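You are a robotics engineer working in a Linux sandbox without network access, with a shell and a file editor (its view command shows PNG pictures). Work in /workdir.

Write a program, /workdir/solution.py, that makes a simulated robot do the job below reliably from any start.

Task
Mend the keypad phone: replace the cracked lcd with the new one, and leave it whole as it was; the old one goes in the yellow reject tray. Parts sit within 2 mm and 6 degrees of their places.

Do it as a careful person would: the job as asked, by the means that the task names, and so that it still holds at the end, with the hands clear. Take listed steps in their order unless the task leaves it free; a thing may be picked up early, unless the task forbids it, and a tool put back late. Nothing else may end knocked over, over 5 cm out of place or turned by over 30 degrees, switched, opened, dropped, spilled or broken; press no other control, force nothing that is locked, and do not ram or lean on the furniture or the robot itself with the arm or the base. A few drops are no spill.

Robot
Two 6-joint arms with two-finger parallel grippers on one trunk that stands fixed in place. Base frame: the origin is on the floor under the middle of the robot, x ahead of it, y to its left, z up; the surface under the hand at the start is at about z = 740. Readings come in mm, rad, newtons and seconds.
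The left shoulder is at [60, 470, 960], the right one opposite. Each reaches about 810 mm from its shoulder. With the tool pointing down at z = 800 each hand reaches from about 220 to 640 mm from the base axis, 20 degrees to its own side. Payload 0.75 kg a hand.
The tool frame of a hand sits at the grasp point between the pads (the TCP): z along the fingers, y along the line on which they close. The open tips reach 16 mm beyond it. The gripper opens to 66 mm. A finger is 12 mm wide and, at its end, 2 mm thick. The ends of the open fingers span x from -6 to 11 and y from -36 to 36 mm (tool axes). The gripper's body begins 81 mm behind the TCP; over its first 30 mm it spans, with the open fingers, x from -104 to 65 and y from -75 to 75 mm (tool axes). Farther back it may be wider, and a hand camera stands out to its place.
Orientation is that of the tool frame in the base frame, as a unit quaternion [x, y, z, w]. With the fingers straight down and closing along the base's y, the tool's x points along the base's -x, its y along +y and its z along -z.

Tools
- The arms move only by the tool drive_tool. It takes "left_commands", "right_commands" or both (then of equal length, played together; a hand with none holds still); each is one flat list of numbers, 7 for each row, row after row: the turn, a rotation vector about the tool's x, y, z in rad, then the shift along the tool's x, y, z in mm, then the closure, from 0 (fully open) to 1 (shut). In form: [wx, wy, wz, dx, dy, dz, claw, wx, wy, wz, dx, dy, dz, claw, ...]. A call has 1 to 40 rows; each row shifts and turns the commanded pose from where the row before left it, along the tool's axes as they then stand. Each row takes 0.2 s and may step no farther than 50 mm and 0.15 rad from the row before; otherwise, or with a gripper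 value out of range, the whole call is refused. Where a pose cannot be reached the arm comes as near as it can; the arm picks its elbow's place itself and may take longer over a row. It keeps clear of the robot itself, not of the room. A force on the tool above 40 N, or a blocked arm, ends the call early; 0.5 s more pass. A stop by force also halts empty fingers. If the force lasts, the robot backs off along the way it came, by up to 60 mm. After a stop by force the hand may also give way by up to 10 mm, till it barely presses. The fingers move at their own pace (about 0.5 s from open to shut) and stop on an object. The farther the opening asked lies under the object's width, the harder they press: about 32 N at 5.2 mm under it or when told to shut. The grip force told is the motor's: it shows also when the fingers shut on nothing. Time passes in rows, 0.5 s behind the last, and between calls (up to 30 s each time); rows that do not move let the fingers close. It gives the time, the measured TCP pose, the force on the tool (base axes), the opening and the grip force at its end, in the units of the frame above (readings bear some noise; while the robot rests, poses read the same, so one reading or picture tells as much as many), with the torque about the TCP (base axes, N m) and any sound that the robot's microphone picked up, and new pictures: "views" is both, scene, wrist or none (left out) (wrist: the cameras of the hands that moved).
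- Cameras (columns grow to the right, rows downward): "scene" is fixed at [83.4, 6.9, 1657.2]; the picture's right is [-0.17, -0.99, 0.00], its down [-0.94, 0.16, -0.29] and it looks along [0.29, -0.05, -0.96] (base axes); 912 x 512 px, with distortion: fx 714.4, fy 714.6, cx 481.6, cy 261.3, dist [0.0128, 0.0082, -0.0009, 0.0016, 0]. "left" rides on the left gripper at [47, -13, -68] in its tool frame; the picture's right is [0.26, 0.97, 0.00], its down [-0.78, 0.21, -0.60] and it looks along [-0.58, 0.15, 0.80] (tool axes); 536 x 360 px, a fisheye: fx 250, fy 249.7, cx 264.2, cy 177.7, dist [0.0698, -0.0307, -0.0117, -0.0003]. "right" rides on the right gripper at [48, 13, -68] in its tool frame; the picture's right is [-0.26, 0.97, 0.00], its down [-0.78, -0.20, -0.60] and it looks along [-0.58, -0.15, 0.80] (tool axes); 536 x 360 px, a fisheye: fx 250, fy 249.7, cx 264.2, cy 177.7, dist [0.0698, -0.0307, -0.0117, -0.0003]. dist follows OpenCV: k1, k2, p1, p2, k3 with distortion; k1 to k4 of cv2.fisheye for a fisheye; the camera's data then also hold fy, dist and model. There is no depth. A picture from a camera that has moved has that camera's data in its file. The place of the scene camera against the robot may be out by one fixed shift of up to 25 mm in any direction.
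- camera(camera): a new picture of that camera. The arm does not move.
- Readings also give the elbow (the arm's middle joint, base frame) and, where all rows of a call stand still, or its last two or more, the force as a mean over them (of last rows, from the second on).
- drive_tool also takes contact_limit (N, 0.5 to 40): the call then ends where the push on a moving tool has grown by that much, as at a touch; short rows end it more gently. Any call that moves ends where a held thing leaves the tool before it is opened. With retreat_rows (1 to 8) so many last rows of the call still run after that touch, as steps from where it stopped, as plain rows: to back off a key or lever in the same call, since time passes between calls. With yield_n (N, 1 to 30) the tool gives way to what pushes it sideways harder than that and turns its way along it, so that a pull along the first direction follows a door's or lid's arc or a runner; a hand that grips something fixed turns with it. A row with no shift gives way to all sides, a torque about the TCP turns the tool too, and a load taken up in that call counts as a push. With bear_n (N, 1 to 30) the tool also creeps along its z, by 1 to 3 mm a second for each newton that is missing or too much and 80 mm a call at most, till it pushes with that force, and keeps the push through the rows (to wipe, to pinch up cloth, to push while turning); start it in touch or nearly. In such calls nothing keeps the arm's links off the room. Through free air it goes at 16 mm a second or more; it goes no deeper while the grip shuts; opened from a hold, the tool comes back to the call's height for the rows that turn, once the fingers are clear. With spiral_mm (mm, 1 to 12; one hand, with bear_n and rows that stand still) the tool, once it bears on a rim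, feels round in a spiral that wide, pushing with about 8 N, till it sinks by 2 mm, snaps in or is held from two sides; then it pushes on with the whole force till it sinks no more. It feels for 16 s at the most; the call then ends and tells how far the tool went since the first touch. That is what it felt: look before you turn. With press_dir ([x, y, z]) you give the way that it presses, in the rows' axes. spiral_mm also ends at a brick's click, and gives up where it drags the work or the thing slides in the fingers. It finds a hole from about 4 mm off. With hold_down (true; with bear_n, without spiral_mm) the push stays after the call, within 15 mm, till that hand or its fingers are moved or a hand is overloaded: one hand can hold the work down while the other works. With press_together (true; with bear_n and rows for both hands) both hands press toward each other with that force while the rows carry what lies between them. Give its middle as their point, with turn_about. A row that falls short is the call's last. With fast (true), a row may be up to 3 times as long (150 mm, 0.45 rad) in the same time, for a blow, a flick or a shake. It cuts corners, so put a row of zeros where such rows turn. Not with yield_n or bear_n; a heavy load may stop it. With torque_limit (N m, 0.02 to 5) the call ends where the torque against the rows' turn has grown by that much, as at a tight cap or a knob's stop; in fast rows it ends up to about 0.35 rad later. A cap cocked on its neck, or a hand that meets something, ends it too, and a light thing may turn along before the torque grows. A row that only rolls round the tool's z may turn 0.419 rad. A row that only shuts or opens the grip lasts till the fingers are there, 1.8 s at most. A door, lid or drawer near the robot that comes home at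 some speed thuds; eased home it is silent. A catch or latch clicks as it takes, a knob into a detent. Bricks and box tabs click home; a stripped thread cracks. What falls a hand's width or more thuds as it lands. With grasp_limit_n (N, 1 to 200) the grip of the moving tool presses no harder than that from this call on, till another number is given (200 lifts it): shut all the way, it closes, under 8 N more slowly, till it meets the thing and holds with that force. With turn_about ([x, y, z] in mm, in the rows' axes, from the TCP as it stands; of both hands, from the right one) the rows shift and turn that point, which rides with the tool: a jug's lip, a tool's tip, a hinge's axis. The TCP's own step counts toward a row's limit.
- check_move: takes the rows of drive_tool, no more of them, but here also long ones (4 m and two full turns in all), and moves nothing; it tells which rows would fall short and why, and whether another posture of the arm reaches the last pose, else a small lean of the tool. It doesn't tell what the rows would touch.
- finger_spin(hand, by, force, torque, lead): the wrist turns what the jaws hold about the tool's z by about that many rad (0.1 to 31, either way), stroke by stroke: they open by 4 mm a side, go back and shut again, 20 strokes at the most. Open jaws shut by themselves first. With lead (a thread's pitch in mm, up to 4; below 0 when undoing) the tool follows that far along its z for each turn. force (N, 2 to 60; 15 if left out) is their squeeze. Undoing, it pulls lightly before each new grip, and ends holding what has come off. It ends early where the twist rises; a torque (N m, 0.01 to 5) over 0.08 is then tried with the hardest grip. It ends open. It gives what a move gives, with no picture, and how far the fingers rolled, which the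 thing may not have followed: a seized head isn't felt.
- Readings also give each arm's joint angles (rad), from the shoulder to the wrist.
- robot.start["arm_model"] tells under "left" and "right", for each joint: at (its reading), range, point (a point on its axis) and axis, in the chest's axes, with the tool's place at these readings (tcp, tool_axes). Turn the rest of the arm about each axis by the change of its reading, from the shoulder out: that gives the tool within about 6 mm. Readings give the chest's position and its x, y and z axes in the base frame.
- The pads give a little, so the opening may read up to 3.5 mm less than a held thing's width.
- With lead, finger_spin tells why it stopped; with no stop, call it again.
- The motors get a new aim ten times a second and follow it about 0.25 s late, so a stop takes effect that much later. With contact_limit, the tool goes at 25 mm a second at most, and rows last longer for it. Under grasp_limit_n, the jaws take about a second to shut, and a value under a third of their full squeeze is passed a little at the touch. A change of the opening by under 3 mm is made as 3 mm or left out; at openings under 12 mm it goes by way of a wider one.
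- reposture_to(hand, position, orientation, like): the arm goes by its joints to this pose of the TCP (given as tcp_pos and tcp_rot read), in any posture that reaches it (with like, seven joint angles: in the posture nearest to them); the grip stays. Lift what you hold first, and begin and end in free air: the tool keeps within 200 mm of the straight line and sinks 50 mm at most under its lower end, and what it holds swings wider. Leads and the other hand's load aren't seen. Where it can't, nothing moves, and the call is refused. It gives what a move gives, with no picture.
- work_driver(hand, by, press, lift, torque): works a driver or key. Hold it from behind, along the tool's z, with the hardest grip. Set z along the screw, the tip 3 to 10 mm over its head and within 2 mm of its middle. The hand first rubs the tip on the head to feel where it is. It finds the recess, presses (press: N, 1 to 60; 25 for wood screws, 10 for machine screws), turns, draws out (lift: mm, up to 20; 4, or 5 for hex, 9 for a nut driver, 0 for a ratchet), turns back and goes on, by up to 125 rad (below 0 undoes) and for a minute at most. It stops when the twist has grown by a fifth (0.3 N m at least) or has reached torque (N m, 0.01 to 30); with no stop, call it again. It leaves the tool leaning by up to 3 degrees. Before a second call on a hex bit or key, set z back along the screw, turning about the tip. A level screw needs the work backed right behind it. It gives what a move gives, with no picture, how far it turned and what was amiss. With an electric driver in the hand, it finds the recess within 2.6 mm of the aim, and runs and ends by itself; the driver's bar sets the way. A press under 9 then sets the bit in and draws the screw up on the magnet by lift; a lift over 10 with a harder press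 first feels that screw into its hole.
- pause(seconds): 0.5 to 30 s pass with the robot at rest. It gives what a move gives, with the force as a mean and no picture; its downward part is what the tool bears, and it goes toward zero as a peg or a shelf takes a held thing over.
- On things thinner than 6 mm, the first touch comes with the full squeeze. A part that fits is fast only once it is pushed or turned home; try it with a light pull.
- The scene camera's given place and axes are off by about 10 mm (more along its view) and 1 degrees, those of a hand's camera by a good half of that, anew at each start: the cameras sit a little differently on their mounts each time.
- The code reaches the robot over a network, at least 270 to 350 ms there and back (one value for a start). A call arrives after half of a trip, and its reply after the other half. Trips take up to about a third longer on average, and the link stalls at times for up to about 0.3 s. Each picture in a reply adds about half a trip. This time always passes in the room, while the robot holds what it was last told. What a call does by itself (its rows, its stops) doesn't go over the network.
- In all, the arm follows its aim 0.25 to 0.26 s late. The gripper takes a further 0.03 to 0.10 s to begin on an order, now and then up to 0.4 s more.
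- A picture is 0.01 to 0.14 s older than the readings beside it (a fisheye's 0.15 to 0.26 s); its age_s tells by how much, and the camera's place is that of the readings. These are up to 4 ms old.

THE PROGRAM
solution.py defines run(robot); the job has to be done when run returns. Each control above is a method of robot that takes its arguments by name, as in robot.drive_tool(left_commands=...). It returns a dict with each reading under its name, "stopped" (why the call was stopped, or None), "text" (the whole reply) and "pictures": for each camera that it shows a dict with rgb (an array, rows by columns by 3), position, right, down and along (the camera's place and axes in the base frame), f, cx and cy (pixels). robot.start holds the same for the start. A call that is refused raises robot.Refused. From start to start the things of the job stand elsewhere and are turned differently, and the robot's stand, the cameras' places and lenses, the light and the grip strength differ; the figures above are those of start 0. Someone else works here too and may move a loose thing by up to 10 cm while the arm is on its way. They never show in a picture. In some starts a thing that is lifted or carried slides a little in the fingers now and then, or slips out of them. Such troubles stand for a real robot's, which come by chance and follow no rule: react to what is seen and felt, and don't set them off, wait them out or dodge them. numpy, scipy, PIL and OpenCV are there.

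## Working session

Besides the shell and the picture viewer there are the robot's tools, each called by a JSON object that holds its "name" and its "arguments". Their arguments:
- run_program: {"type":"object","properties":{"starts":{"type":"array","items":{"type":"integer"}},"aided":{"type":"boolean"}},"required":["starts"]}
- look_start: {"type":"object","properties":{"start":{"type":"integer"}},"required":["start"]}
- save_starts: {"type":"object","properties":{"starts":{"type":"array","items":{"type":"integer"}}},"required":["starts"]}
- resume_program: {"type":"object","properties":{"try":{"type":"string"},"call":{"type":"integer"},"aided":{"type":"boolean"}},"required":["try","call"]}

Start 0 reads:
time: 0.0
left_tcp_pos: [316.6, 156.1, 1053.1]
left_tcp_rot: [0.002, 1.0, 0.005, -0.006]
left_contact_force: [0.8, 0.1, 0.2]
left_ft_torque: [0.0, -0.02, 0.02]
left_opening: 66.0
left_finger_force: 0.0
left_joint angles: [0.885, 0.168, 0.0, 1.381, 0.003, 1.611, 0.88]
left_elbow: [129.1, 385.9, 1246.1]
right_tcp_pos: [278.1, -76.5, 1039.4]
right_tcp_rot: [-0.002, 1.0, -0.005, -0.003]
right_contact_force: [0.3, 0.2, 0.1]
right_ft_torque: [0.0, 0.0, 0.01]
right_opening: 66.0
right_finger_force: 0.1
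right_joint angles: [1.065, 0.326, 0.0, 1.197, 0.002, 1.632, 1.059]
right_elbow: [133.9, -336.1, 1224.9]
chest position: [0.0, -0.1, 960.1]
chest axes: [[1.0, 0.0, 0.0], [0.0, 1.0, 0.0], [0.0, 0.0, 1.0]]
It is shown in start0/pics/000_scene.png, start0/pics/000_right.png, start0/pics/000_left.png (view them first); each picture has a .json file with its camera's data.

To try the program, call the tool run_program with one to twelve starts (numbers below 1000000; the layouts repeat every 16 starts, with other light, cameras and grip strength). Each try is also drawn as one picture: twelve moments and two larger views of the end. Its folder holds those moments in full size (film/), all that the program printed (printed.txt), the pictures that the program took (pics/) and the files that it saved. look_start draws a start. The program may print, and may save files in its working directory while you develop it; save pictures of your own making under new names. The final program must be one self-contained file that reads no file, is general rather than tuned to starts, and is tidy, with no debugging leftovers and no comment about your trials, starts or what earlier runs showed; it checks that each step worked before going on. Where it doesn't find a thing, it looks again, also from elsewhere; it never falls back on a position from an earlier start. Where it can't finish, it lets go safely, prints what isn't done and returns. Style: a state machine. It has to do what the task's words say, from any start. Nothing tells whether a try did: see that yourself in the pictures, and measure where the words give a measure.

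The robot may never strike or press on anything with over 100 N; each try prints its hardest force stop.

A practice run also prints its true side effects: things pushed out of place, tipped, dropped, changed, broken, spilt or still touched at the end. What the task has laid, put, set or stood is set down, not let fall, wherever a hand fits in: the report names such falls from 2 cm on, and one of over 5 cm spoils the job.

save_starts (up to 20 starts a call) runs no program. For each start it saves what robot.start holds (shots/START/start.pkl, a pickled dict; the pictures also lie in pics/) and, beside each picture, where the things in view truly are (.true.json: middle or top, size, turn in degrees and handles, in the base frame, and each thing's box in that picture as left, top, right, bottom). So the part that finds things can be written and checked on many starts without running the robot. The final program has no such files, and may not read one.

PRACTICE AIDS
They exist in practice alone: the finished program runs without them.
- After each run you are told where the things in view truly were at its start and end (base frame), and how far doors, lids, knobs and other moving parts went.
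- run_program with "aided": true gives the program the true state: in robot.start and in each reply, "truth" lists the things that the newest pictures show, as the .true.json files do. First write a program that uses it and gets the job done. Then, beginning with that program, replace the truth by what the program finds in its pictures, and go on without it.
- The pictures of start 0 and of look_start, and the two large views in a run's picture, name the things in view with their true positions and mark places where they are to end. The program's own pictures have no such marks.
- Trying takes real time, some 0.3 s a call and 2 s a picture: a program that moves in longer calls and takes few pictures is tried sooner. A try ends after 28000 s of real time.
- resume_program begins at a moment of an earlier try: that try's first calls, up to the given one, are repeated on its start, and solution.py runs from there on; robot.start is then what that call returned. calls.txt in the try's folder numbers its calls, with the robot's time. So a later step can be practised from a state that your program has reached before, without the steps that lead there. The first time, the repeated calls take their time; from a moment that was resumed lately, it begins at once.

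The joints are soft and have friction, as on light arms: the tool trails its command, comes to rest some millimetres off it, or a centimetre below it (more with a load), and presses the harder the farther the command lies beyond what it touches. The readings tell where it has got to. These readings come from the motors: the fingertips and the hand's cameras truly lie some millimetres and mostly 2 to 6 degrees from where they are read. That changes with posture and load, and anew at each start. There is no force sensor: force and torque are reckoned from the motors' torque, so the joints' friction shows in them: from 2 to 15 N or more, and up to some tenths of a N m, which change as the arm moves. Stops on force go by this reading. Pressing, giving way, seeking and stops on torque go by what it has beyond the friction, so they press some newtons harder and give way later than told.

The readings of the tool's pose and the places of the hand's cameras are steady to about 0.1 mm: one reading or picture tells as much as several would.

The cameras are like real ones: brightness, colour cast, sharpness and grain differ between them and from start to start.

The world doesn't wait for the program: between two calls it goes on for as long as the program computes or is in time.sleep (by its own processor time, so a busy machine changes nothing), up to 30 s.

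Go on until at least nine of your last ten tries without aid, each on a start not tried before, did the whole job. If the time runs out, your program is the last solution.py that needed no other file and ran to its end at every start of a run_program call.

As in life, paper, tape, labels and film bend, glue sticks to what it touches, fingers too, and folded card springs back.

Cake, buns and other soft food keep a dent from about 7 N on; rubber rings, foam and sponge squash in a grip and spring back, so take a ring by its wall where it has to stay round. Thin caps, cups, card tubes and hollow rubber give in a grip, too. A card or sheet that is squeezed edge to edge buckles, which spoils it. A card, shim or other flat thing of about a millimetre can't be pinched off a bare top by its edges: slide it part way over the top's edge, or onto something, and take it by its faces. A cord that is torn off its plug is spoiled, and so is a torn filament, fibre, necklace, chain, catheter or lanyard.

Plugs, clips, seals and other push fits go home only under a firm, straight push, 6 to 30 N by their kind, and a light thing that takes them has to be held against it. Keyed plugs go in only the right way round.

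```bash
cd /workdir; ls -laR . | head -50; cat start0/pics/*.json; nproc; free -g
```

```text
.:
total 16
drwxr-xr-x  4 agent agent 4096 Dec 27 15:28 .
drwxr-xr-x 22 root  root  4096 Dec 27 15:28 ..
drwxr-xr-x  2 agent agent 4096 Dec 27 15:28 pics
drwxr-xr-x  3 agent agent 4096 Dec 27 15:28 start0

./pics:
total 8
drwxr-xr-x 2 agent agent 4096 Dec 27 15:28 .
drwxr-xr-x 4 agent agent 4096 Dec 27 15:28 ..

./start0:
total 12
drwxr-xr-x 3 agent agent 4096 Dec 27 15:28 .
drwxr-xr-x 4 agent agent 4096 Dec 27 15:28 ..
drwxr-xr-x 2 agent agent 4096 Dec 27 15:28 pics

./start0/pics:
total 1144
drwxr-xr-x 2 agent agent   4096 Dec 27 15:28 .
drwxr-xr-x 3 agent agent   4096 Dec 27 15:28 ..
-rw-r--r-- 1 agent agent    272 Jan  1  1970 000_left.json
-rw-r--r-- 1 agent agent 270372 Jan  1  1970 000_left.png
-rw-r--r-- 1 agent agent    276 Jan  1  1970 000_right.json
-rw-r--r-- 1 agent agent 246992 Jan  1  1970 000_right.png
-rw-r--r-- 1 agent agent    268 Jan  1  1970 000_scene.json
-rw-r--r-- 1 agent agent 624109 Jan  1  1970 000_scene.png
{"position": [268.7, 142.9, 1121.2], "right": [-0.252, 0.9676, 0.0136], "down": [0.7841, 0.196, 0.5888], "along": [0.5671, 0.1592, -0.8081], "f": 250.0, "cx": 264.2, "cy": 177.7, "fy": 249.7, "dist": [0.0698, -0.0307, -0.0117, -0.0003], "model": "fisheye", "age_s": 0.199}{"position": [230.6, -63.5, 1107.1], "right": [0.2531, 0.9673, -0.0121], "down": [0.7805, -0.1968, 0.5934], "along": [0.5716, -0.1596, -0.8048], "f": 250.0, "cx": 264.2, "cy": 177.7, "fy": 249.7, "dist": [0.0698, -0.0307, -0.0117, -0.0003], "model": "fisheye", "age_s": 0.174}{"position": [83.4, 6.9, 1657.2], "right": [-0.1703, -0.9854, 0.0], "down": [-0.942, 0.1628, -0.2936], "along": [0.2893, -0.05, -0.9559], "f": 714.4, "cx": 481.6, "cy": 261.3, "fy": 714.6, "dist": [0.0128, 0.0082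, -0.0009, 0.0016, 0], "model": "radial", "age_s": 0.04}2
               total        used        free      shared  buff/cache   available
Mem:               3           0           3           0           0           3
Swap:              0           0           0
```

View /workdir/start0/pics/000_scene.png

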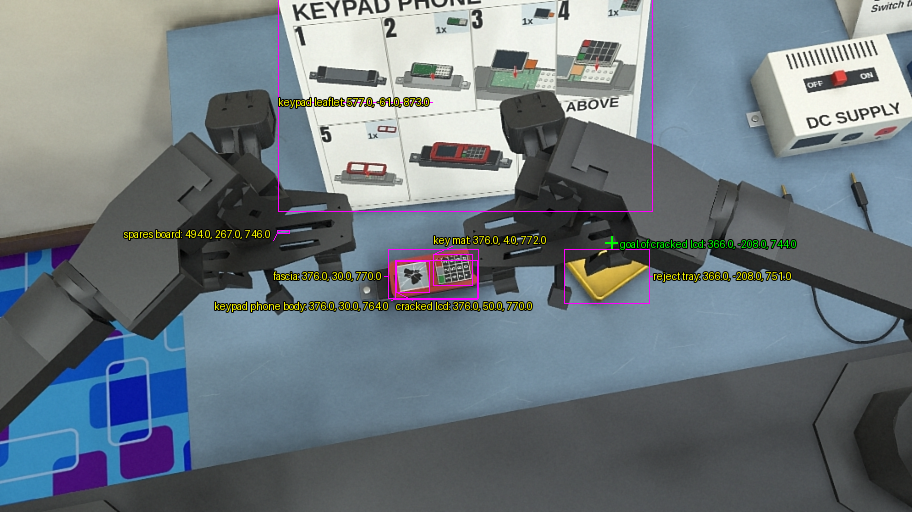

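View /workdir/start0/pics/000_right.png

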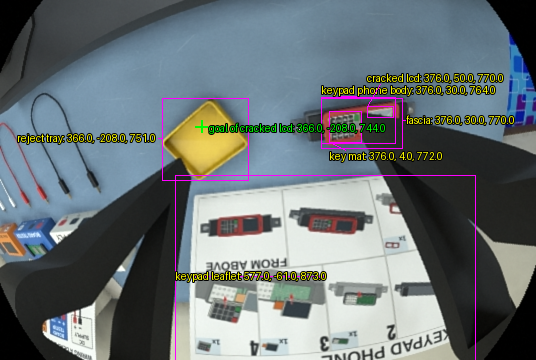

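View /workdir/start0/pics/000_left.png

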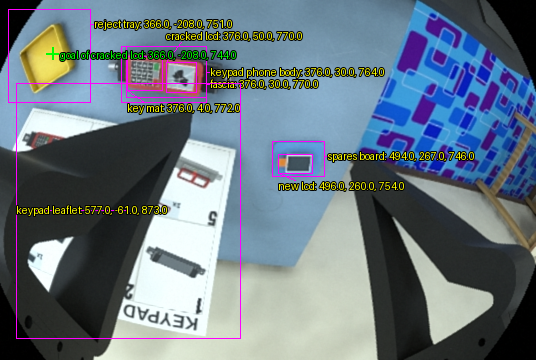

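{"name": "save_starts", "arguments": {"starts": [0,1,2,3,4,5,6,7,8,9,10,11,12,13,14,15]}}

```text
shots/0: start.pkl, pics/000_scene.true.json, pics/000_right.true.json, pics/000_left.true.json
shots/1: start.pkl, pics/000_scene.true.json, pics/000_right.true.json, pics/000_left.true.json
shots/2: start.pkl, pics/000_scene.true.json, pics/000_right.true.json, pics/000_left.true.json
shots/3: start.pkl, pics/000_scene.true.json, pics/000_right.true.json, pics/000_left.true.json
shots/4: start.pkl, pics/000_scene.true.json, pics/000_right.true.json, pics/000_left.true.json
shots/5: start.pkl, pics/000_scene.true.json, pics/000_right.true.json, pics/000_left.true.json
shots/6: start.pkl, pics/000_scene.true.json, pics/000_right.true.json, pics/000_left.true.json
shots/7: start.pkl, pics/000_scene.true.json, pics/000_right.true.json, pics/000_left.true.json
shots/8: start.pkl, pics/000_scene.true.json, pics/000_right.true.json, pics/000_left.true.json
shots/9: start.pkl, pics/000_scene.true.json, pics/000_right.true.json, pics/000_left.true.json
shots/10: start.pkl, pics/000_scene.true.json, pics/000_right.true.json, pics/000_left.true.json
shots/11: start.pkl, pics/000_scene.true.json, pics/000_right.true.json, pics/000_left.true.json
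shots/12: start.pkl, pics/000_scene.true.json, pics/000_right.true.json, pics/000_left.true.json
shots/13: start.pkl, pics/000_scene.true.json, pics/000_right.true.json, pics/000_left.true.json
shots/14: start.pkl, pics/000_scene.true.json, pics/000_right.true.json, pics/000_left.true.json
shots/15: start.pkl, pics/000_scene.true.json, pics/000_right.true.json, pics/000_left.true.json
```

{"name": "look_start", "arguments": {"start": 1}}

```text
time: 0.0
left_tcp_pos: [352.8, 222.3, 1016.9]
left_tcp_rot: [0.002, 1.0, 0.003, -0.006]
left_contact_force: [0.3, 0.3, -0.5]
left_ft_torque: [0.02, -0.03, 0.0]
left_opening: 66.0
left_finger_force: 0.0
left_joint angles: [0.7, 0.098, 0.0, 1.593, 0.003, 1.466, 0.696]
left_elbow: [128.0, 412.9, 1253.1]
right_tcp_pos: [276.9, -80.6, 1048.8]
right_tcp_rot: [-0.002, 1.0, -0.006, -0.004]
right_contact_force: [-0.1, -0.2, 0.3]
right_ft_torque: [-0.02, -0.02, -0.02]
right_opening: 66.0
right_finger_force: 0.1
right_joint angles: [1.063, 0.316, 0.0, 1.183, 0.0, 1.658, 1.059]
right_elbow: [132.9, -339.0, 1226.9]
chest position: [0.0, -0.0, 959.9]
chest axes: [[1.0, -0.0002, 0.0], [0.0002, 1.0, 0.0], [0.0, 0.0, 1.0]]
pictures: runs/002_start1/pics/000_scene.png, runs/002_start1/pics/000_right.png, runs/002_start1/pics/000_left.png
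```

```bash
cd /workdir; ls -R shots/0 runs; cat shots/0/pics/*.true.json; python3 -c "
import pickle
d=pickle.load(open('shots/0/start.pkl','rb'))
for k,v in d.items():
    if k=='pictures':
        for c,p in v.items(): print(c,{a:(b if a!='rgb' else b.shape) for a,b in p.items()})
    else: print(k,':',v)
"; python3 -c "import cv2,scipy,numpy,sys;print(cv2.__version__,scipy.__version__,numpy.__version__,sys.version)"; pip list 2>/dev/null
```

```text
runs:
002_start1

runs/002_start1:
pics

runs/002_start1/pics:
000_left.json
000_left.png
000_right.json
000_right.png
000_scene.json
000_scene.png

shots/0:
pics
start.pkl

shots/0/pics:
000_left.json
000_left.png
000_left.true.json
000_right.json
000_right.png
000_right.true.json
000_scene.json
000_scene.png
000_scene.true.json
{"time_s": 0.0, "things": [{"name": "key mat", "centre": [376.0, 4.0, 772.0], "size": [48.0, 39.0, 7.0], "yaw": -90.0, "tilt": 0, "foot_top_z": [768.0, 775.0], "box": [127, 56, 162, 90]}, {"name": "keypad phone body", "centre": [376.0, 30.0, 764.0], "size": [112.0, 48.0, 11.0], "yaw": -90.0, "tilt": 0, "foot_top_z": [758.0, 769.0], "box": [126, 46, 206, 97]}, {"name": "new lcd", "centre": [496.0, 260.0, 754.0], "size": [58.0, 36.0, 5.0], "yaw": -78.0, "tilt": 0, "foot_top_z": [752.0, 757.0], "box": [278, 154, 312, 173]}, {"name": "fascia", "centre": [376.0, 30.0, 770.0], "size": [114.0, 50.0, 7.0], "yaw": -90.0, "tilt": 0, "foot_top_z": [767.0, 774.0], "box": [121, 46, 206, 102]}, {"name": "cracked lcd", "centre": [376.0, 50.0, 770.0], "size": [58.0, 36.0, 5.0], "yaw": -90.0, "tilt": 0, "foot_top_z": [767.0, 772.0], "box": [166, 62, 196, 92]}, {"name": "yellow reject tray", "top": [366.0, -208.0, 744.0], "size": [100.0, 80.0], "yaw": -65.0}, {"name": "reject tray", "centre": [366.0, -208.0, 751.0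], "size": [110.0, 90.0, 22.0], "yaw": -65.0, "tilt": 0, "foot_top_z": [740.0, 762.0], "box": [8, 9, 90, 102]}, {"name": "keypad leaflet", "centre": [577.0, -61.0, 873.0], "size": [420.0, 193.0, 265.0], "yaw": -94.0, "tilt": 0, "foot_top_z": [740.0, 1005.0], "box": [16, 83, 240, 338]}, {"name": "spares board", "centre": [494.0, 267.0, 746.0], "size": [90.0, 75.0, 12.0], "yaw": -78.0, "tilt": 0, "foot_top_z": [740.0, 752.0], "box": [272, 141, 324, 176]}]}{"time_s": 0.0, "things": [{"name": "key mat", "centre": [376.0, 4.0, 772.0], "size": [48.0, 39.0, 7.0], "yaw": -90.0, "tilt": 0, "foot_top_z": [768.0, 775.0], "box": [329, 111, 361, 142]}, {"name": "keypad phone body", "centre": [376.0, 30.0, 764.0], "size": [112.0, 48.0, 11.0], "yaw": -90.0, "tilt": 0, "foot_top_z": [758.0, 769.0], "box": [321, 97, 395, 143]}, {"name": "new lcd", "centre": [496.0, 260.0, 754.0], "size": [58.0, 36.0, 5.0], "yaw": -78.0, "tilt": 0, "foot_top_z": [752.0, 757.0]}, {"name": "fascia", "centre": [376.0, 30.0, 770.0], "size": [114.0, 50.0, 7.0], "yaw": -90.0, "tilt": 0, "foot_top_z": [767.0, 774.0], "box": [321, 98, 402, 148]}, {"name": "cracked lcd", "centre": [376.0, 50.0, 770.0], "size": [58.0, 36.0, 5.0], "yaw": -90.0, "tilt": 0, "foot_top_z": [767.0, 772.0], "box": [367, 106, 393, 117]}, {"name": "yellow reject tray", "top": [366.0, -208.0, 744.0], "size": [100.0, 80.0], "yaw": -65.0}, {"name": "reject tray", "centre": [366.0, -208.0, 751.0], "size": [110.0, 90.0, 22.0], "yaw": -65.0, "tilt": 0, "foot_top_z": [740.0, 762.0], "box": [162, 98, 248, 180]}, {"name": "keypad leaflet", "centre": [577.0, -61.0, 873.0], "size": [420.0, 193.0, 265.0], "yaw": -94.0, "tilt": 0, "foot_top_z": [740.0, 1005.0], "box": [175, 175, 475, 372]}, {"name": "spares board", "centre": [494.0, 267.0, 746.0], "size":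 [90.0, 75.0, 12.0], "yaw": -78.0, "tilt": 0, "foot_top_z": [740.0, 752.0]}]}{"time_s": 0.0, "things": [{"name": "key mat", "centre": [376.0, 4.0, 772.0], "size": [48.0, 39.0, 7.0], "yaw": -90.0, "tilt": 0, "foot_top_z": [768.0, 775.0], "box": [433, 254, 472, 285]}, {"name": "keypad phone body", "centre": [376.0, 30.0, 764.0], "size": [112.0, 48.0, 11.0], "yaw": -90.0, "tilt": 0, "foot_top_z": [758.0, 769.0], "box": [395, 260, 477, 299]}, {"name": "new lcd", "centre": [496.0, 260.0, 754.0], "size": [58.0, 36.0, 5.0], "yaw": -78.0, "tilt": 0, "foot_top_z": [752.0, 757.0]}, {"name": "fascia", "centre": [376.0, 30.0, 770.0], "size": [114.0, 50.0, 7.0], "yaw": -90.0, "tilt": 0, "foot_top_z": [767.0, 774.0], "box": [388, 249, 478, 298]}, {"name": "cracked lcd", "centre": [376.0, 50.0, 770.0], "size": [58.0, 36.0, 5.0], "yaw": -90.0, "tilt": 0, "foot_top_z": [767.0, 772.0], "box": [396, 261, 429, 292]}, {"name": "yellow reject tray", "top": [366.0, -208.0, 744.0], "size": [100.0, 80.0], "yaw": -65.0}, {"name": "reject tray", "centre": [366.0, -208.0, 751.0], "size": [110.0, 90.0, 22.0], "yaw": -65.0, "tilt": 0, "foot_top_z": [740.0, 762.0], "box": [564, 249, 649, 303]}, {"name": "keypad leaflet", "centre": [577.0, -61.0, 873.0], "size": [420.0, 193.0, 265.0], "yaw": -94.0, "tilt": 0, "foot_top_z": [740.0, 1005.0], "box": [278, -10, 652, 211]}, {"name": "spares board", "centre": [494.0, 267.0, 746.0], "size": [90.0, 75.0, 12.0], "yaw": -78.0, "tilt": 0, "foot_top_z": [740.0, 752.0], "box": [277, 230, 289, 233]}]}stopped : None
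text : time: 0.0
left_tcp_pos: [316.6, 156.1, 1053.1]
left_tcp_rot: [0.002, 1.0, 0.005, -0.006]
left_contact_force: [0.8, 0.1, 0.2]
left_ft_torque: [0.0, -0.02, 0.02]
left_opening: 66.0
left_finger_force: 0.0
left_joint angles: [0.885, 0.168, 0.0, 1.381, 0.003, 1.611, 0.88]
left_elbow: [129.1, 385.9, 1246.1]
right_tcp_pos: [278.1, -76.5, 1039.4]
right_tcp_rot: [-0.002, 1.0, -0.005, -0.003]
right_contact_force: [0.3, 0.2, 0.1]
right_ft_torque: [0.0, 0.0, 0.01]
right_opening: 66.0
right_finger_force: 0.1
right_joint angles: [1.065, 0.326, 0.0, 1.197, 0.002, 1.632, 1.059]
right_elbow: [133.9, -336.1, 1224.9]
chest position: [0.0, -0.1, 960.1]
chest axes: [[1.0, 0.0, 0.0], [0.0, 1.0, 0.0], [0.0, 0.0, 1.0]]
time : 0.0
left_tcp_pos : [316.6, 156.1, 1053.1]
left_tcp_rot : [0.002, 1.0, 0.005, -0.006]
left_contact_force : [0.8, 0.1, 0.2]
left_ft_torque : [0.0, -0.02, 0.02]
left_opening : 66.0
left_finger_force : 0.0
left_joint angles : [0.885, 0.168, 0.0, 1.381, 0.003, 1.611, 0.88]
left_elbow : [129.1, 385.9, 1246.1]
right_tcp_pos : [278.1, -76.5, 1039.4]
right_tcp_rot : [-0.002, 1.0, -0.005, -0.003]
right_contact_force : [0.3, 0.2, 0.1]
right_ft_torque : [0.0, 0.0, 0.01]
right_opening : 66.0
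right_finger_force : 0.1
right_joint angles : [1.065, 0.326, 0.0, 1.197, 0.002, 1.632, 1.059]
right_elbow : [133.9, -336.1, 1224.9]
chest position : [0.0, -0.1, 960.1]
chest axes : [[1.0, 0.0, 0.0], [0.0, 1.0, 0.0], [0.0, 0.0, 1.0]]
scene {'position': array([  83.4,    6.9, 1657.2]), 'right': array([-0.1703, -0.9854,  0.    ]), 'down': array([-0.942 ,  0.1628, -0.2936]), 'along': array([ 0.2893, -0.05  , -0.9559]), 'f': 714.4, 'cx': 481.6, 'cy': 261.3, 'fy': 714.6, 'dist': array([ 0.0128,  0.0082, -0.0009,  0.0016,  0.    ]), 'model': 'radial', 'age_s': 0.04, 'rgb': (512, 912, 3)}
right {'position': array([ 230.6,  -63.5, 1107.1]), 'right': array([ 0.2531,  0.9673, -0.0121]), 'down': array([ 0.7805, -0.1968,  0.5934]), 'along': array([ 0.5716, -0.1596, -0.8048]), 'f': 250.0, 'cx': 264.2, 'cy': 177.7, 'fy': 249.7, 'dist': array([ 0.0698, -0.0307, -0.0117, -0.0003]), 'model': 'fisheye', 'age_s': 0.174, 'rgb': (360, 536, 3)}
left {'position': array([ 268.7,  142.9, 1121.2]), 'right': array([-0.252 ,  0.9676,  0.0136]), 'down': array([0.7841, 0.196 , 0.5888]), 'along': array([ 0.5671,  0.1592, -0.8081]), 'f': 250.0, 'cx': 264.2, 'cy': 177.7, 'fy': 249.7, 'dist': array([ 0.0698, -0.0307, -0.0117, -0.0003]), 'model': 'fisheye', 'age_s': 0.199, 'rgb': (360, 536, 3)}
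arm_model : {'left': {'at': [0.88401, 0.16703, 0.0, 1.38073, 0.00297, 1.61024, 0.88034], 'range': [[-3.05433, 3.05433], [-1.81514, 1.22173], [0.0, 0.0], [0.03491, 3.10669], [-3.05433, 3.05433], [-1.8326, 2.19911], [-3.05433, 3.05433]], 'point': [[60.0, 470.0, -48.0], [60.0, 470.0, 0.0], [60.0, 470.0, 0.0], [128.8, 386.0, 285.9], [255.6, 231.4, 290.5], [319.0, 154.1, 292.8], [317.7, 155.2, 188.1]], 'axis': [[0.0, 0.0, -1.0], [0.7733, 0.634, 0.0], [0.0, 0.0, 0.0], [0.7733, 0.634, 0.0], [-0.6338, 0.7731, -0.023], [0.7734, 0.634, -0.003], [0.0127, -0.0107, 0.9999]], 'slides': [False, False, False, False, False, False, False], 'tcp': [316.5, 156.2, 93.1], 'tool_axes': [[-0.9999, 0.0029, 0.012], [0.003, 0.9999, 0.0107], [-0.0119, 0.0107, -0.9999]]}, 'right': {'at': [1.06395, 0.32707, 0.0, 1.1966, 0.00105, 1.63101, 1.05924], 'range': [[-3.05433, 3.05433], [-1.81514, 1.22173], [0.0, 0.0], [0.03491, 3.10669], [-3.05433, 3.05433], [-1.8326, 2.19911], [-3.05433, 3.05433]], 'point': [[60.0, -470.0, -48.1], [60.0, -470.0, 0.0], [60.0, -470.0, 0.0], [134.2, -336.4, 265.0], [231.1, -161.8, 274.4], [279.6, -74.5, 279.1], [278.9, -75.6, 174.4]], 'axis': [[0.0, 0.0, 1.0], [-0.8743, 0.4854, 0.0], [0.0, 0.0, 0.0], [-0.8743, 0.4854, 0.0], [0.4849, 0.8733, 0.0472], [-0.8743, 0.4854, 0.0011], [-0.0073, -0.0108, -0.9999]], 'slides': [False, False, False, False, False, False, False], 'tcp': [278.2, -76.6, 79.4], 'tool_axes': [[-1.0, -0.004, 0.0065], [-0.004, 0.9999, -0.0108], [-0.0065, -0.0108, -0.9999]]}}
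4.12.0 1.16.1 2.3.5 3.13.15 (main, Aug  5 2026, 12:25:43) [GCC 15.3.0]
```

View /workdir/runs/002_start1/pics/000_scene.png

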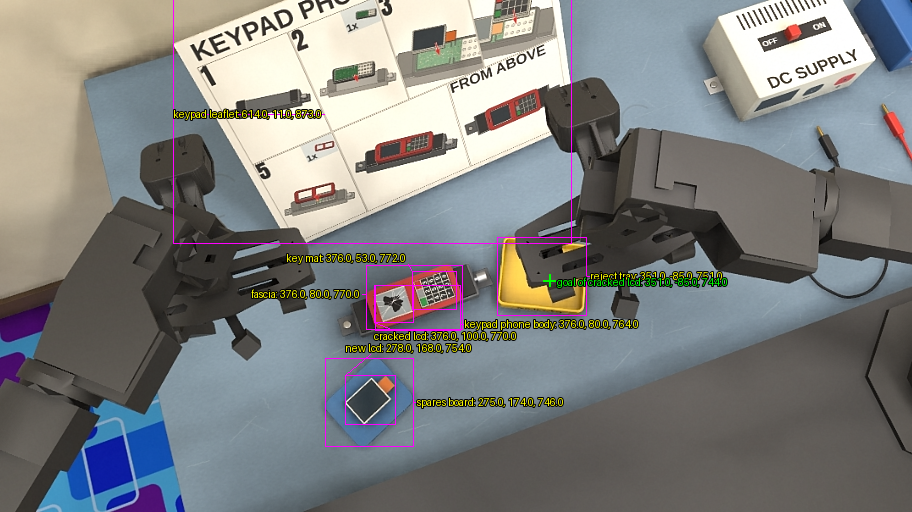

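```bash
cd /workdir; cat > tools_ov.py <<'E'
import json,pickle,cv2,numpy as np
for s in range(16):
    t={}
    for c in ['scene','left','right']:
        for th in json.load(open(f'shots/{s}/pics/000_{c}.true.json'))['things']:
            t[th['name']]=th
    d=pickle.load(open(f'shots/{s}/start.pkl','rb'))
    print('---',s, d['left_tcp_pos'],d['right_tcp_pos'],d['chest position'], d['pictures']['scene']['position'],d['pictures']['scene']['along'], d['arm_model']['left']['point'][1])
    for n,th in sorted(t.items()):
        print('   ',n,th.get('centre',th.get('top')),th['size'],th['yaw'],th.get('foot_top_z'))
for g in range(4):
    ims=[pickle.load(open(f'shots/{s}/start.pkl','rb'))['pictures']['scene']['rgb'][:,:,::-1] for s in range(4*g,4*g+4)]
    cv2.imwrite(f'/workdir/pics/ov{g}.png',np.vstack([np.hstack(ims[:2]),np.hstack(ims[2:])]))
E
python3 tools_ov.py
```

```text
--- 0 [316.6, 156.1, 1053.1] [278.1, -76.5, 1039.4] [0.0, -0.1, 960.1] [  83.4    6.9 1657.2] [ 0.2893 -0.05   -0.9559] [60.0, 470.0, 0.0]
    cracked lcd [376.0, 50.0, 770.0] [58.0, 36.0, 5.0] -90.0 [767.0, 772.0]
    fascia [376.0, 30.0, 770.0] [114.0, 50.0, 7.0] -90.0 [767.0, 774.0]
    key mat [376.0, 4.0, 772.0] [48.0, 39.0, 7.0] -90.0 [768.0, 775.0]
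    keypad leaflet [577.0, -61.0, 873.0] [420.0, 193.0, 265.0] -94.0 [740.0, 1005.0]
    keypad phone body [376.0, 30.0, 764.0] [112.0, 48.0, 11.0] -90.0 [758.0, 769.0]
    new lcd [496.0, 260.0, 754.0] [58.0, 36.0, 5.0] -78.0 [752.0, 757.0]
    reject tray [366.0, -208.0, 751.0] [110.0, 90.0, 22.0] -65.0 [740.0, 762.0]
    spares board [494.0, 267.0, 746.0] [90.0, 75.0, 12.0] -78.0 [740.0, 752.0]
    yellow reject tray [366.0, -208.0, 744.0] [100.0, 80.0] -65.0 None
--- 1 [352.8, 222.3, 1016.9] [276.9, -80.6, 1048.8] [0.0, -0.0, 959.9] [ 156.3   80.3 1629.9] [ 0.2521 -0.0913 -0.9634] [60.0, 470.0, 0.0]
    cracked lcd [376.0, 100.0, 770.0] [58.0, 36.0, 5.0] -90.0 [767.0, 772.0]
    fascia [376.0, 80.0, 770.0] [114.0, 50.0, 7.0] -90.0 [767.0, 774.0]
    key mat [376.0, 53.0, 772.0] [48.0, 39.0, 7.0] -90.0 [768.0, 775.0]
    keypad leaflet [614.0, 11.0, 873.0] [420.0, 193.0, 265.0] -84.0 [740.0, 1005.0]
    keypad phone body [376.0, 80.0, 764.0] [112.0, 48.0, 11.0] -90.0 [758.0, 769.0]
    new lcd [278.0, 168.0, 754.0] [58.0, 36.0, 5.0] -66.0 [752.0, 757.0]
    reject tray [351.0, -85.0, 751.0] [110.0, 90.0, 22.0] -116.0 [740.0, 762.0]
    spares board [275.0, 174.0, 746.0] [90.0, 75.0, 12.0] -66.0 [740.0, 752.0]
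    yellow reject tray [351.0, -85.0, 744.0] [100.0, 80.0] -116.0 None
--- 2 [333.1, 117.2, 1023.4] [325.2, -136.9, 1049.4] [-0.2, 0.1, 960.0] [  84.7 -674.1 1296.5] [ 0.3864  0.692  -0.6098] [60.0, 470.0, 0.0]
    cracked lcd [376.0, 0.0, 770.0] [58.0, 36.0, 5.0] -90.0 [767.0, 772.0]
    fascia [376.0, -20.0, 770.0] [114.0, 50.0, 7.0] -90.0 [767.0, 774.0]
    key mat [376.0, -47.0, 772.0] [48.0, 39.0, 7.0] -90.0 [768.0, 775.0]
    keypad leaflet [594.0, -58.0, 873.0] [420.0, 193.0, 265.0] -94.0 [740.0, 1005.0]
    keypad phone body [376.0, -20.0, 764.0] [112.0, 48.0, 11.0] -90.0 [758.0, 769.0]
    new lcd [397.0, 142.0, 754.0] [58.0, 36.0, 5.0] -53.0 [752.0, 757.0]
    reject tray [320.0, -284.0, 751.0] [110.0, 90.0, 22.0] -88.0 [740.0, 762.0]
    spares board [393.0, 147.0, 746.0] [90.0, 75.0, 12.0] -53.0 [740.0, 752.0]
    yellow reject tray [320.0, -284.0, 744.0] [100.0, 80.0] -88.0 None
--- 3 [366.6, 319.2, 1071.3] [349.0, -40.9, 953.9] [-0.2, -0.1, 960.1] [   4.2  260.2 1962.4] [ 0.2687 -0.1591 -0.95  ] [60.0, 470.0, 0.0]Traceback (most recent call last):
  File "/workdir/tools_ov.py", line 10, in <module>
    print('   ',n,th.get('centre',th.get('top')),th['size'],th['yaw'],th.get('foot_top_z'))
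                                                 ~~^^^^^^^^
KeyError: 'size'
```

```bash
cd /workdir; cat > tools_ov.py <<'E'
import json,pickle,cv2,numpy as np
for s in range(16):
    t={}
    for c in ['scene','left','right']:
        for th in json.load(open(f'shots/{s}/pics/000_{c}.true.json'))['things']:
            if 'size' in th: t[th['name']]=th
            else: t.setdefault(th['name'],th)
    d=pickle.load(open(f'shots/{s}/start.pkl','rb'))
    print('---',s, d['left_tcp_pos'],d['right_tcp_pos'], d['pictures']['scene']['position'],d['pictures']['scene']['along'],d['pictures']['scene']['f'],d['pictures']['left']['f'], d['arm_model']['left']['point'][1],d['chest position'])
    print('   ',' | '.join(f"{n} {th.get('centre',th.get('top'))} {th.get('yaw')}" for n,th in sorted(t.items()) if n not in('key mat','keypad phone body','yellow reject tray')))
for g in range(4):
    ims=[pickle.load(open(f'shots/{s}/start.pkl','rb'))['pictures']['scene']['rgb'][:,:,::-1] for s in range(4*g,4*g+4)]
    cv2.imwrite(f'/workdir/pics/ov{g}.png',np.vstack([np.hstack(ims[:2]),np.hstack(ims[2:])]))
E
python3 tools_ov.py; cat shots/3/pics/000_scene.true.json
```

```text
--- 0 [316.6, 156.1, 1053.1] [278.1, -76.5, 1039.4] [  83.4    6.9 1657.2] [ 0.2893 -0.05   -0.9559] 714.4 250.0 [60.0, 470.0, 0.0] [0.0, -0.1, 960.1]
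    cracked lcd [376.0, 50.0, 770.0] -90.0 | fascia [376.0, 30.0, 770.0] -90.0 | keypad leaflet [577.0, -61.0, 873.0] -94.0 | new lcd [496.0, 260.0, 754.0] -78.0 | reject tray [366.0, -208.0, 751.0] -65.0 | spares board [494.0, 267.0, 746.0] -78.0
--- 1 [352.8, 222.3, 1016.9] [276.9, -80.6, 1048.8] [ 156.3   80.3 1629.9] [ 0.2521 -0.0913 -0.9634] 708.6 250.0 [60.0, 470.0, 0.0] [0.0, -0.0, 959.9]
    cracked lcd [376.0, 100.0, 770.0] -90.0 | fascia [376.0, 80.0, 770.0] -90.0 | keypad leaflet [614.0, 11.0, 873.0] -84.0 | new lcd [278.0, 168.0, 754.0] -66.0 | reject tray [351.0, -85.0, 751.0] -116.0 | spares board [275.0, 174.0, 746.0] -66.0
--- 2 [333.1, 117.2, 1023.4] [325.2, -136.9, 1049.4] [  84.7 -674.1 1296.5] [ 0.3864  0.692  -0.6098] 714.4 250.0 [60.0, 470.0, 0.0] [-0.2, 0.1, 960.0]
    cracked lcd [376.0, 0.0, 770.0] -90.0 | fascia [376.0, -20.0, 770.0] -90.0 | keypad leaflet [594.0, -58.0, 873.0] -94.0 | new lcd [397.0, 142.0, 754.0] -53.0 | reject tray [320.0, -284.0, 751.0] -88.0 | spares board [393.0, 147.0, 746.0] -53.0
--- 3 [366.6, 319.2, 1071.3] [349.0, -40.9, 953.9] [   4.2  260.2 1962.4] [ 0.2687 -0.1591 -0.95  ] 714.4 250.0 [60.0, 470.0, 0.0] [-0.2, -0.1, 960.1]
    black test lead [268.0, -420.0, 742.0] None | black test plug [395.0, -370.0, 745.0] -90.0 | cracked lcd [376.0, 150.0, 770.0] -90.0 | fascia [376.0, 130.0, 770.0] -90.0 | keypad leaflet [638.0, 38.0, 873.0] -106.0 | new lcd [333.0, 344.0, 754.0] -120.0 | reject tray [373.0, -145.0, 751.0] -121.0 | spares board [337.0, 350.0, 746.0] -120.0
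--- 4 [333.2, 115.3, 1030.7] [384.5, -158.7, 975.9] [ 238.9 -144.8 1643.9] [ 0.1691  0.0322 -0.9851] 621.4 250.0 [60.0, 470.0, 0.0] [-0.3, -0.2, 960.0]
    black test plug [445.0, -520.0, 745.0] -90.0 | cracked lcd [426.0, 0.0, 770.0] -90.0 | fascia [426.0, -20.0, 770.0] -90.0 | keypad leaflet [707.0, -92.0, 873.0] -75.0 | new lcd [352.0, 119.0, 754.0] -58.0 | reject tray [425.0, -213.0, 751.0] -59.0 | spares board [348.0, 125.0, 746.0] -58.0
--- 5 [373.8, 267.9, 1046.8] [349.3, -50.0, 1030.0] [ 178.5  180.1 1671. ] [ 0.3002 -0.1736 -0.9379] 669.7 250.0 [60.0, 470.0, 0.0] [0.1, -0.0, 960.0]
    cracked lcd [426.0, 100.0, 770.0] -90.0 | fascia [426.0, 80.0, 770.0] -90.0 | keypad leaflet [746.0, 24.0, 873.0] -96.0 | new lcd [359.0, 332.0, 754.0] -56.0 | reject tray [543.0, -161.0, 751.0] -100.0 | spares board [356.0, 338.0, 746.0] -56.0
--- 6 [322.9, 143.1, 1033.0] [343.2, -80.1, 993.6] [ -52.8  297.4 1906.7] [ 0.3326 -0.2445 -0.9108] 714.4 250.0 [60.0, 470.0, 0.0] [0.1, 0.1, 960.1]
    cracked lcd [376.0, 50.0, 770.0] -90.0 | fascia [376.0, 30.0, 770.0] -90.0 | keypad leaflet [593.0, 45.0, 873.0] -97.0 | new lcd [333.0, 262.0, 754.0] -126.0 | reject tray [346.0, -138.0, 751.0] -99.0 | spares board [337.0, 267.0, 746.0] -126.0
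--- 7 [325.7, 137.4, 1040.0] [278.1, -75.9, 1038.6] [ 186.5 -126.7 1657.7] [ 0.1767  0.0894 -0.9802] 584.9 250.0 [60.0, 470.0, 0.0] [-0.2, -0.1, 960.1]
    cracked lcd [426.0, 50.0, 770.0] -90.0 | fascia [426.0, 30.0, 770.0] -90.0 | keypad leaflet [657.0, 33.0, 873.0] -78.0 | new lcd [345.0, 238.0, 754.0] -110.0 | reject tray [383.0, -204.0, 751.0] -94.0 | spares board [347.0, 245.0, 746.0] -110.0
--- 8 [326.8, 133.6, 1015.6] [271.0, -98.5, 1061.4] [-162.3  202.7 2291.9] [ 0.3459 -0.1603 -0.9245] 714.4 250.0 [60.0, 470.0, 0.0] [0.1, -0.0, 960.1]
    cracked lcd [376.0, 50.0, 770.0] -90.0 | fascia [376.0, 30.0, 770.0] -90.0 | keypad leaflet [604.0, 71.0, 873.0] -81.0 | new lcd [320.0, 155.0, 754.0] -97.0 | reject tray [345.0, -155.0, 751.0] -71.0 | spares board [321.0, 162.0, 746.0] -97.0
--- 9 [343.5, 238.3, 1059.1] [349.4, -38.8, 954.5] [ 176.5    5.6 1640.4] [ 0.2046  0.0286 -0.9784] 580.6 250.0 [60.0, 470.0, 0.0] [-0.2, -0.0, 960.1]
    black test plug [395.0, -420.0, 745.0] -90.0 | cracked lcd [376.0, 100.0, 770.0] -90.0 | fascia [376.0, 80.0, 770.0] -90.0 | keypad leaflet [676.0, -8.0, 873.0] -96.0 | new lcd [323.0, 258.0, 754.0] -74.0 | reject tray [342.0, -118.0, 751.0] -74.0 | spares board [321.0, 265.0, 746.0] -74.0
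--- 10 [442.8, 278.6, 1007.0] [341.6, -87.4, 987.2] [ 297.3   70.  1677.6] [ 0.193  -0.0293 -0.9808] 642.8 250.0 [60.0, 470.0, 0.0] [-0.1, -0.0, 960.1]
    black test plug [495.0, -420.0, 745.0] -90.0 | cracked lcd [476.0, 100.0, 770.0] -90.0 | fascia [476.0, 80.0, 770.0] -90.0 | keypad leaflet [769.0, 161.0, 873.0] -78.0 | new lcd [567.0, 301.0, 754.0] -102.0 | reject tray [424.0, -85.0, 751.0] -58.0 | spares board [568.0, 308.0, 746.0] -102.0
--- 11 [321.5, 145.2, 1028.8] [320.5, -147.9, 1038.7] [ -75.8  469.  1217.6] [ 0.6006 -0.6617 -0.4489] 708.1 250.0 [60.0, 470.0, 0.0] [0.1, 0.0, 960.1]
    cracked lcd [426.0, 0.0, 770.0] -90.0 | fascia [426.0, -20.0, 770.0] -90.0 | keypad leaflet [645.0, 73.0, 873.0] -82.0 | new lcd [346.0, 152.0, 754.0] -105.0 | reject tray [439.0, -255.0, 751.0] -66.0 | spares board [348.0, 158.0, 746.0] -105.0
--- 12 [340.1, 94.0, 1036.9] [382.4, -165.2, 984.8] [ 213.1  -95.1 1601.3] [ 0.294   0.0705 -0.9532] 600.8 250.0 [60.0, 470.0, 0.0] [0.0, -0.1, 960.0]
    cracked lcd [426.0, -50.0, 770.0] -90.0 | fascia [426.0, -70.0, 770.0] -90.0 | keypad leaflet [729.0, -13.0, 873.0] -96.0 | new lcd [500.0, 164.0, 754.0] -95.0 | reject tray [521.0, 7.0, 751.0] 101.0 | spares board [501.0, 171.0, 746.0] -95.0
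--- 13 [345.0, 70.8, 1016.1] [305.4, -178.2, 1077.6] [-152.3 -409.9 1335.7] [ 0.6334  0.4496 -0.6298] 714.4 250.0 [60.0, 470.0, 0.0] [0.0, -0.1, 959.8]
    cracked lcd [376.0, -50.0, 770.0] -90.0 | fascia [376.0, -70.0, 770.0] -90.0 | keypad leaflet [669.0, -82.0, 873.0] -105.0 | new lcd [398.0, 161.0, 754.0] -92.0 | reject tray [327.0, -244.0, 751.0] -83.0 | spares board [399.0, 168.0, 746.0] -92.0
--- 14 [309.3, 171.1, 1080.6] [334.4, -110.7, 991.6] [ 174.    71.6 1676.9] [ 0.2874 -0.0803 -0.9544] 663.5 250.0 [60.0, 470.0, 0.0] [-0.1, 0.2, 960.0]
    cracked lcd [376.0, 0.0, 770.0] -90.0 | fascia [376.0, -20.0, 770.0] -90.0 | keypad leaflet [697.0, -75.0, 873.0] -83.0 | new lcd [374.0, 217.0, 754.0] -112.0 | reject tray [493.0, -56.0, 751.0] 64.0 | spares board [377.0, 224.0, 746.0] -112.0
--- 15 [342.1, 85.6, 1040.1] [301.5, -183.3, 1073.9] [ 297.6 -109.9 1660. ] [ 0.1298 -0.0248 -0.9912] 584.5 250.0 [60.0, 470.0, 0.0] [-0.0, 0.0, 959.9]
    cracked lcd [426.0, -50.0, 770.0] -90.0 | fascia [426.0, -70.0, 770.0] -90.0 | new lcd [364.0, 53.0, 754.0] -105.0 | reject tray [376.0, -258.0, 751.0] -78.0 | spares board [366.0, 60.0, 746.0] -105.0
{"time_s": 0.0, "things": [{"name": "key mat", "centre": [376.0, 104.0, 772.0], "size": [48.0, 39.0, 7.0], "yaw": -90.0, "tilt": 0, "foot_top_z": [768.0, 775.0], "box": [427, 244, 460, 273]}, {"name": "keypad phone body", "centre": [376.0, 130.0, 764.0], "size": [112.0, 48.0, 11.0], "yaw": -90.0, "tilt": 0, "foot_top_z": [758.0, 769.0], "box": [402, 260, 463, 293]}, {"name": "new lcd", "centre": [333.0, 344.0, 754.0], "size": [58.0, 36.0, 5.0], "yaw": -120.0, "tilt": 0, "foot_top_z": [752.0, 757.0], "box": [316, 340, 352, 361]}, {"name": "fascia", "centre": [376.0, 130.0, 770.0], "size": [114.0, 50.0, 7.0], "yaw": -90.0, "tilt": 0, "foot_top_z":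 [767.0, 774.0], "box": [396, 240, 464, 293]}, {"name": "cracked lcd", "centre": [376.0, 150.0, 770.0], "size": [58.0, 36.0, 5.0], "yaw": -90.0, "tilt": 0, "foot_top_z": [767.0, 772.0], "box": [402, 260, 431, 287]}, {"name": "yellow reject tray", "top": [373.0, -145.0, 744.0], "size": [100.0, 80.0], "yaw": -121.0}, {"name": "reject tray", "centre": [373.0, -145.0, 751.0], "size": [110.0, 90.0, 22.0], "yaw": -121.0, "tilt": 0, "foot_top_z": [740.0, 762.0], "box": [532, 173, 594, 223]}, {"name": "keypad leaflet", "centre": [638.0, 38.0, 873.0], "size": [420.0, 193.0, 265.0], "yaw": -106.0, "tilt": 0, "foot_top_z": [740.0, 1005.0], "box": [250, -3, 521, 203]}, {"name": "spares board", "centre": [337.0, 350.0, 746.0], "size": [90.0, 75.0, 12.0], "yaw": -120.0, "tilt": 0, "foot_top_z": [740.0, 752.0], "box": [304, 330, 358, 374]}, {"name": "black test plug", "centre": [395.0, -370.0, 745.0], "size": [11.0, 11.0, 58.0], "yaw": -90.0, "tilt": 90, "foot_top_z": [740.0, 751.0]}, {"name": "black test lead", "centre": [268.0, -420.0, 742.0], "corners": [[368.0, -470.0, 745.0], [368.0, -370.0, 745.0], [201.0, -386.0, 742.0], [211.0, -462.0, 742.0]], "top_z": 745.0, "box": [665, 146, 756, 214]}]}
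```

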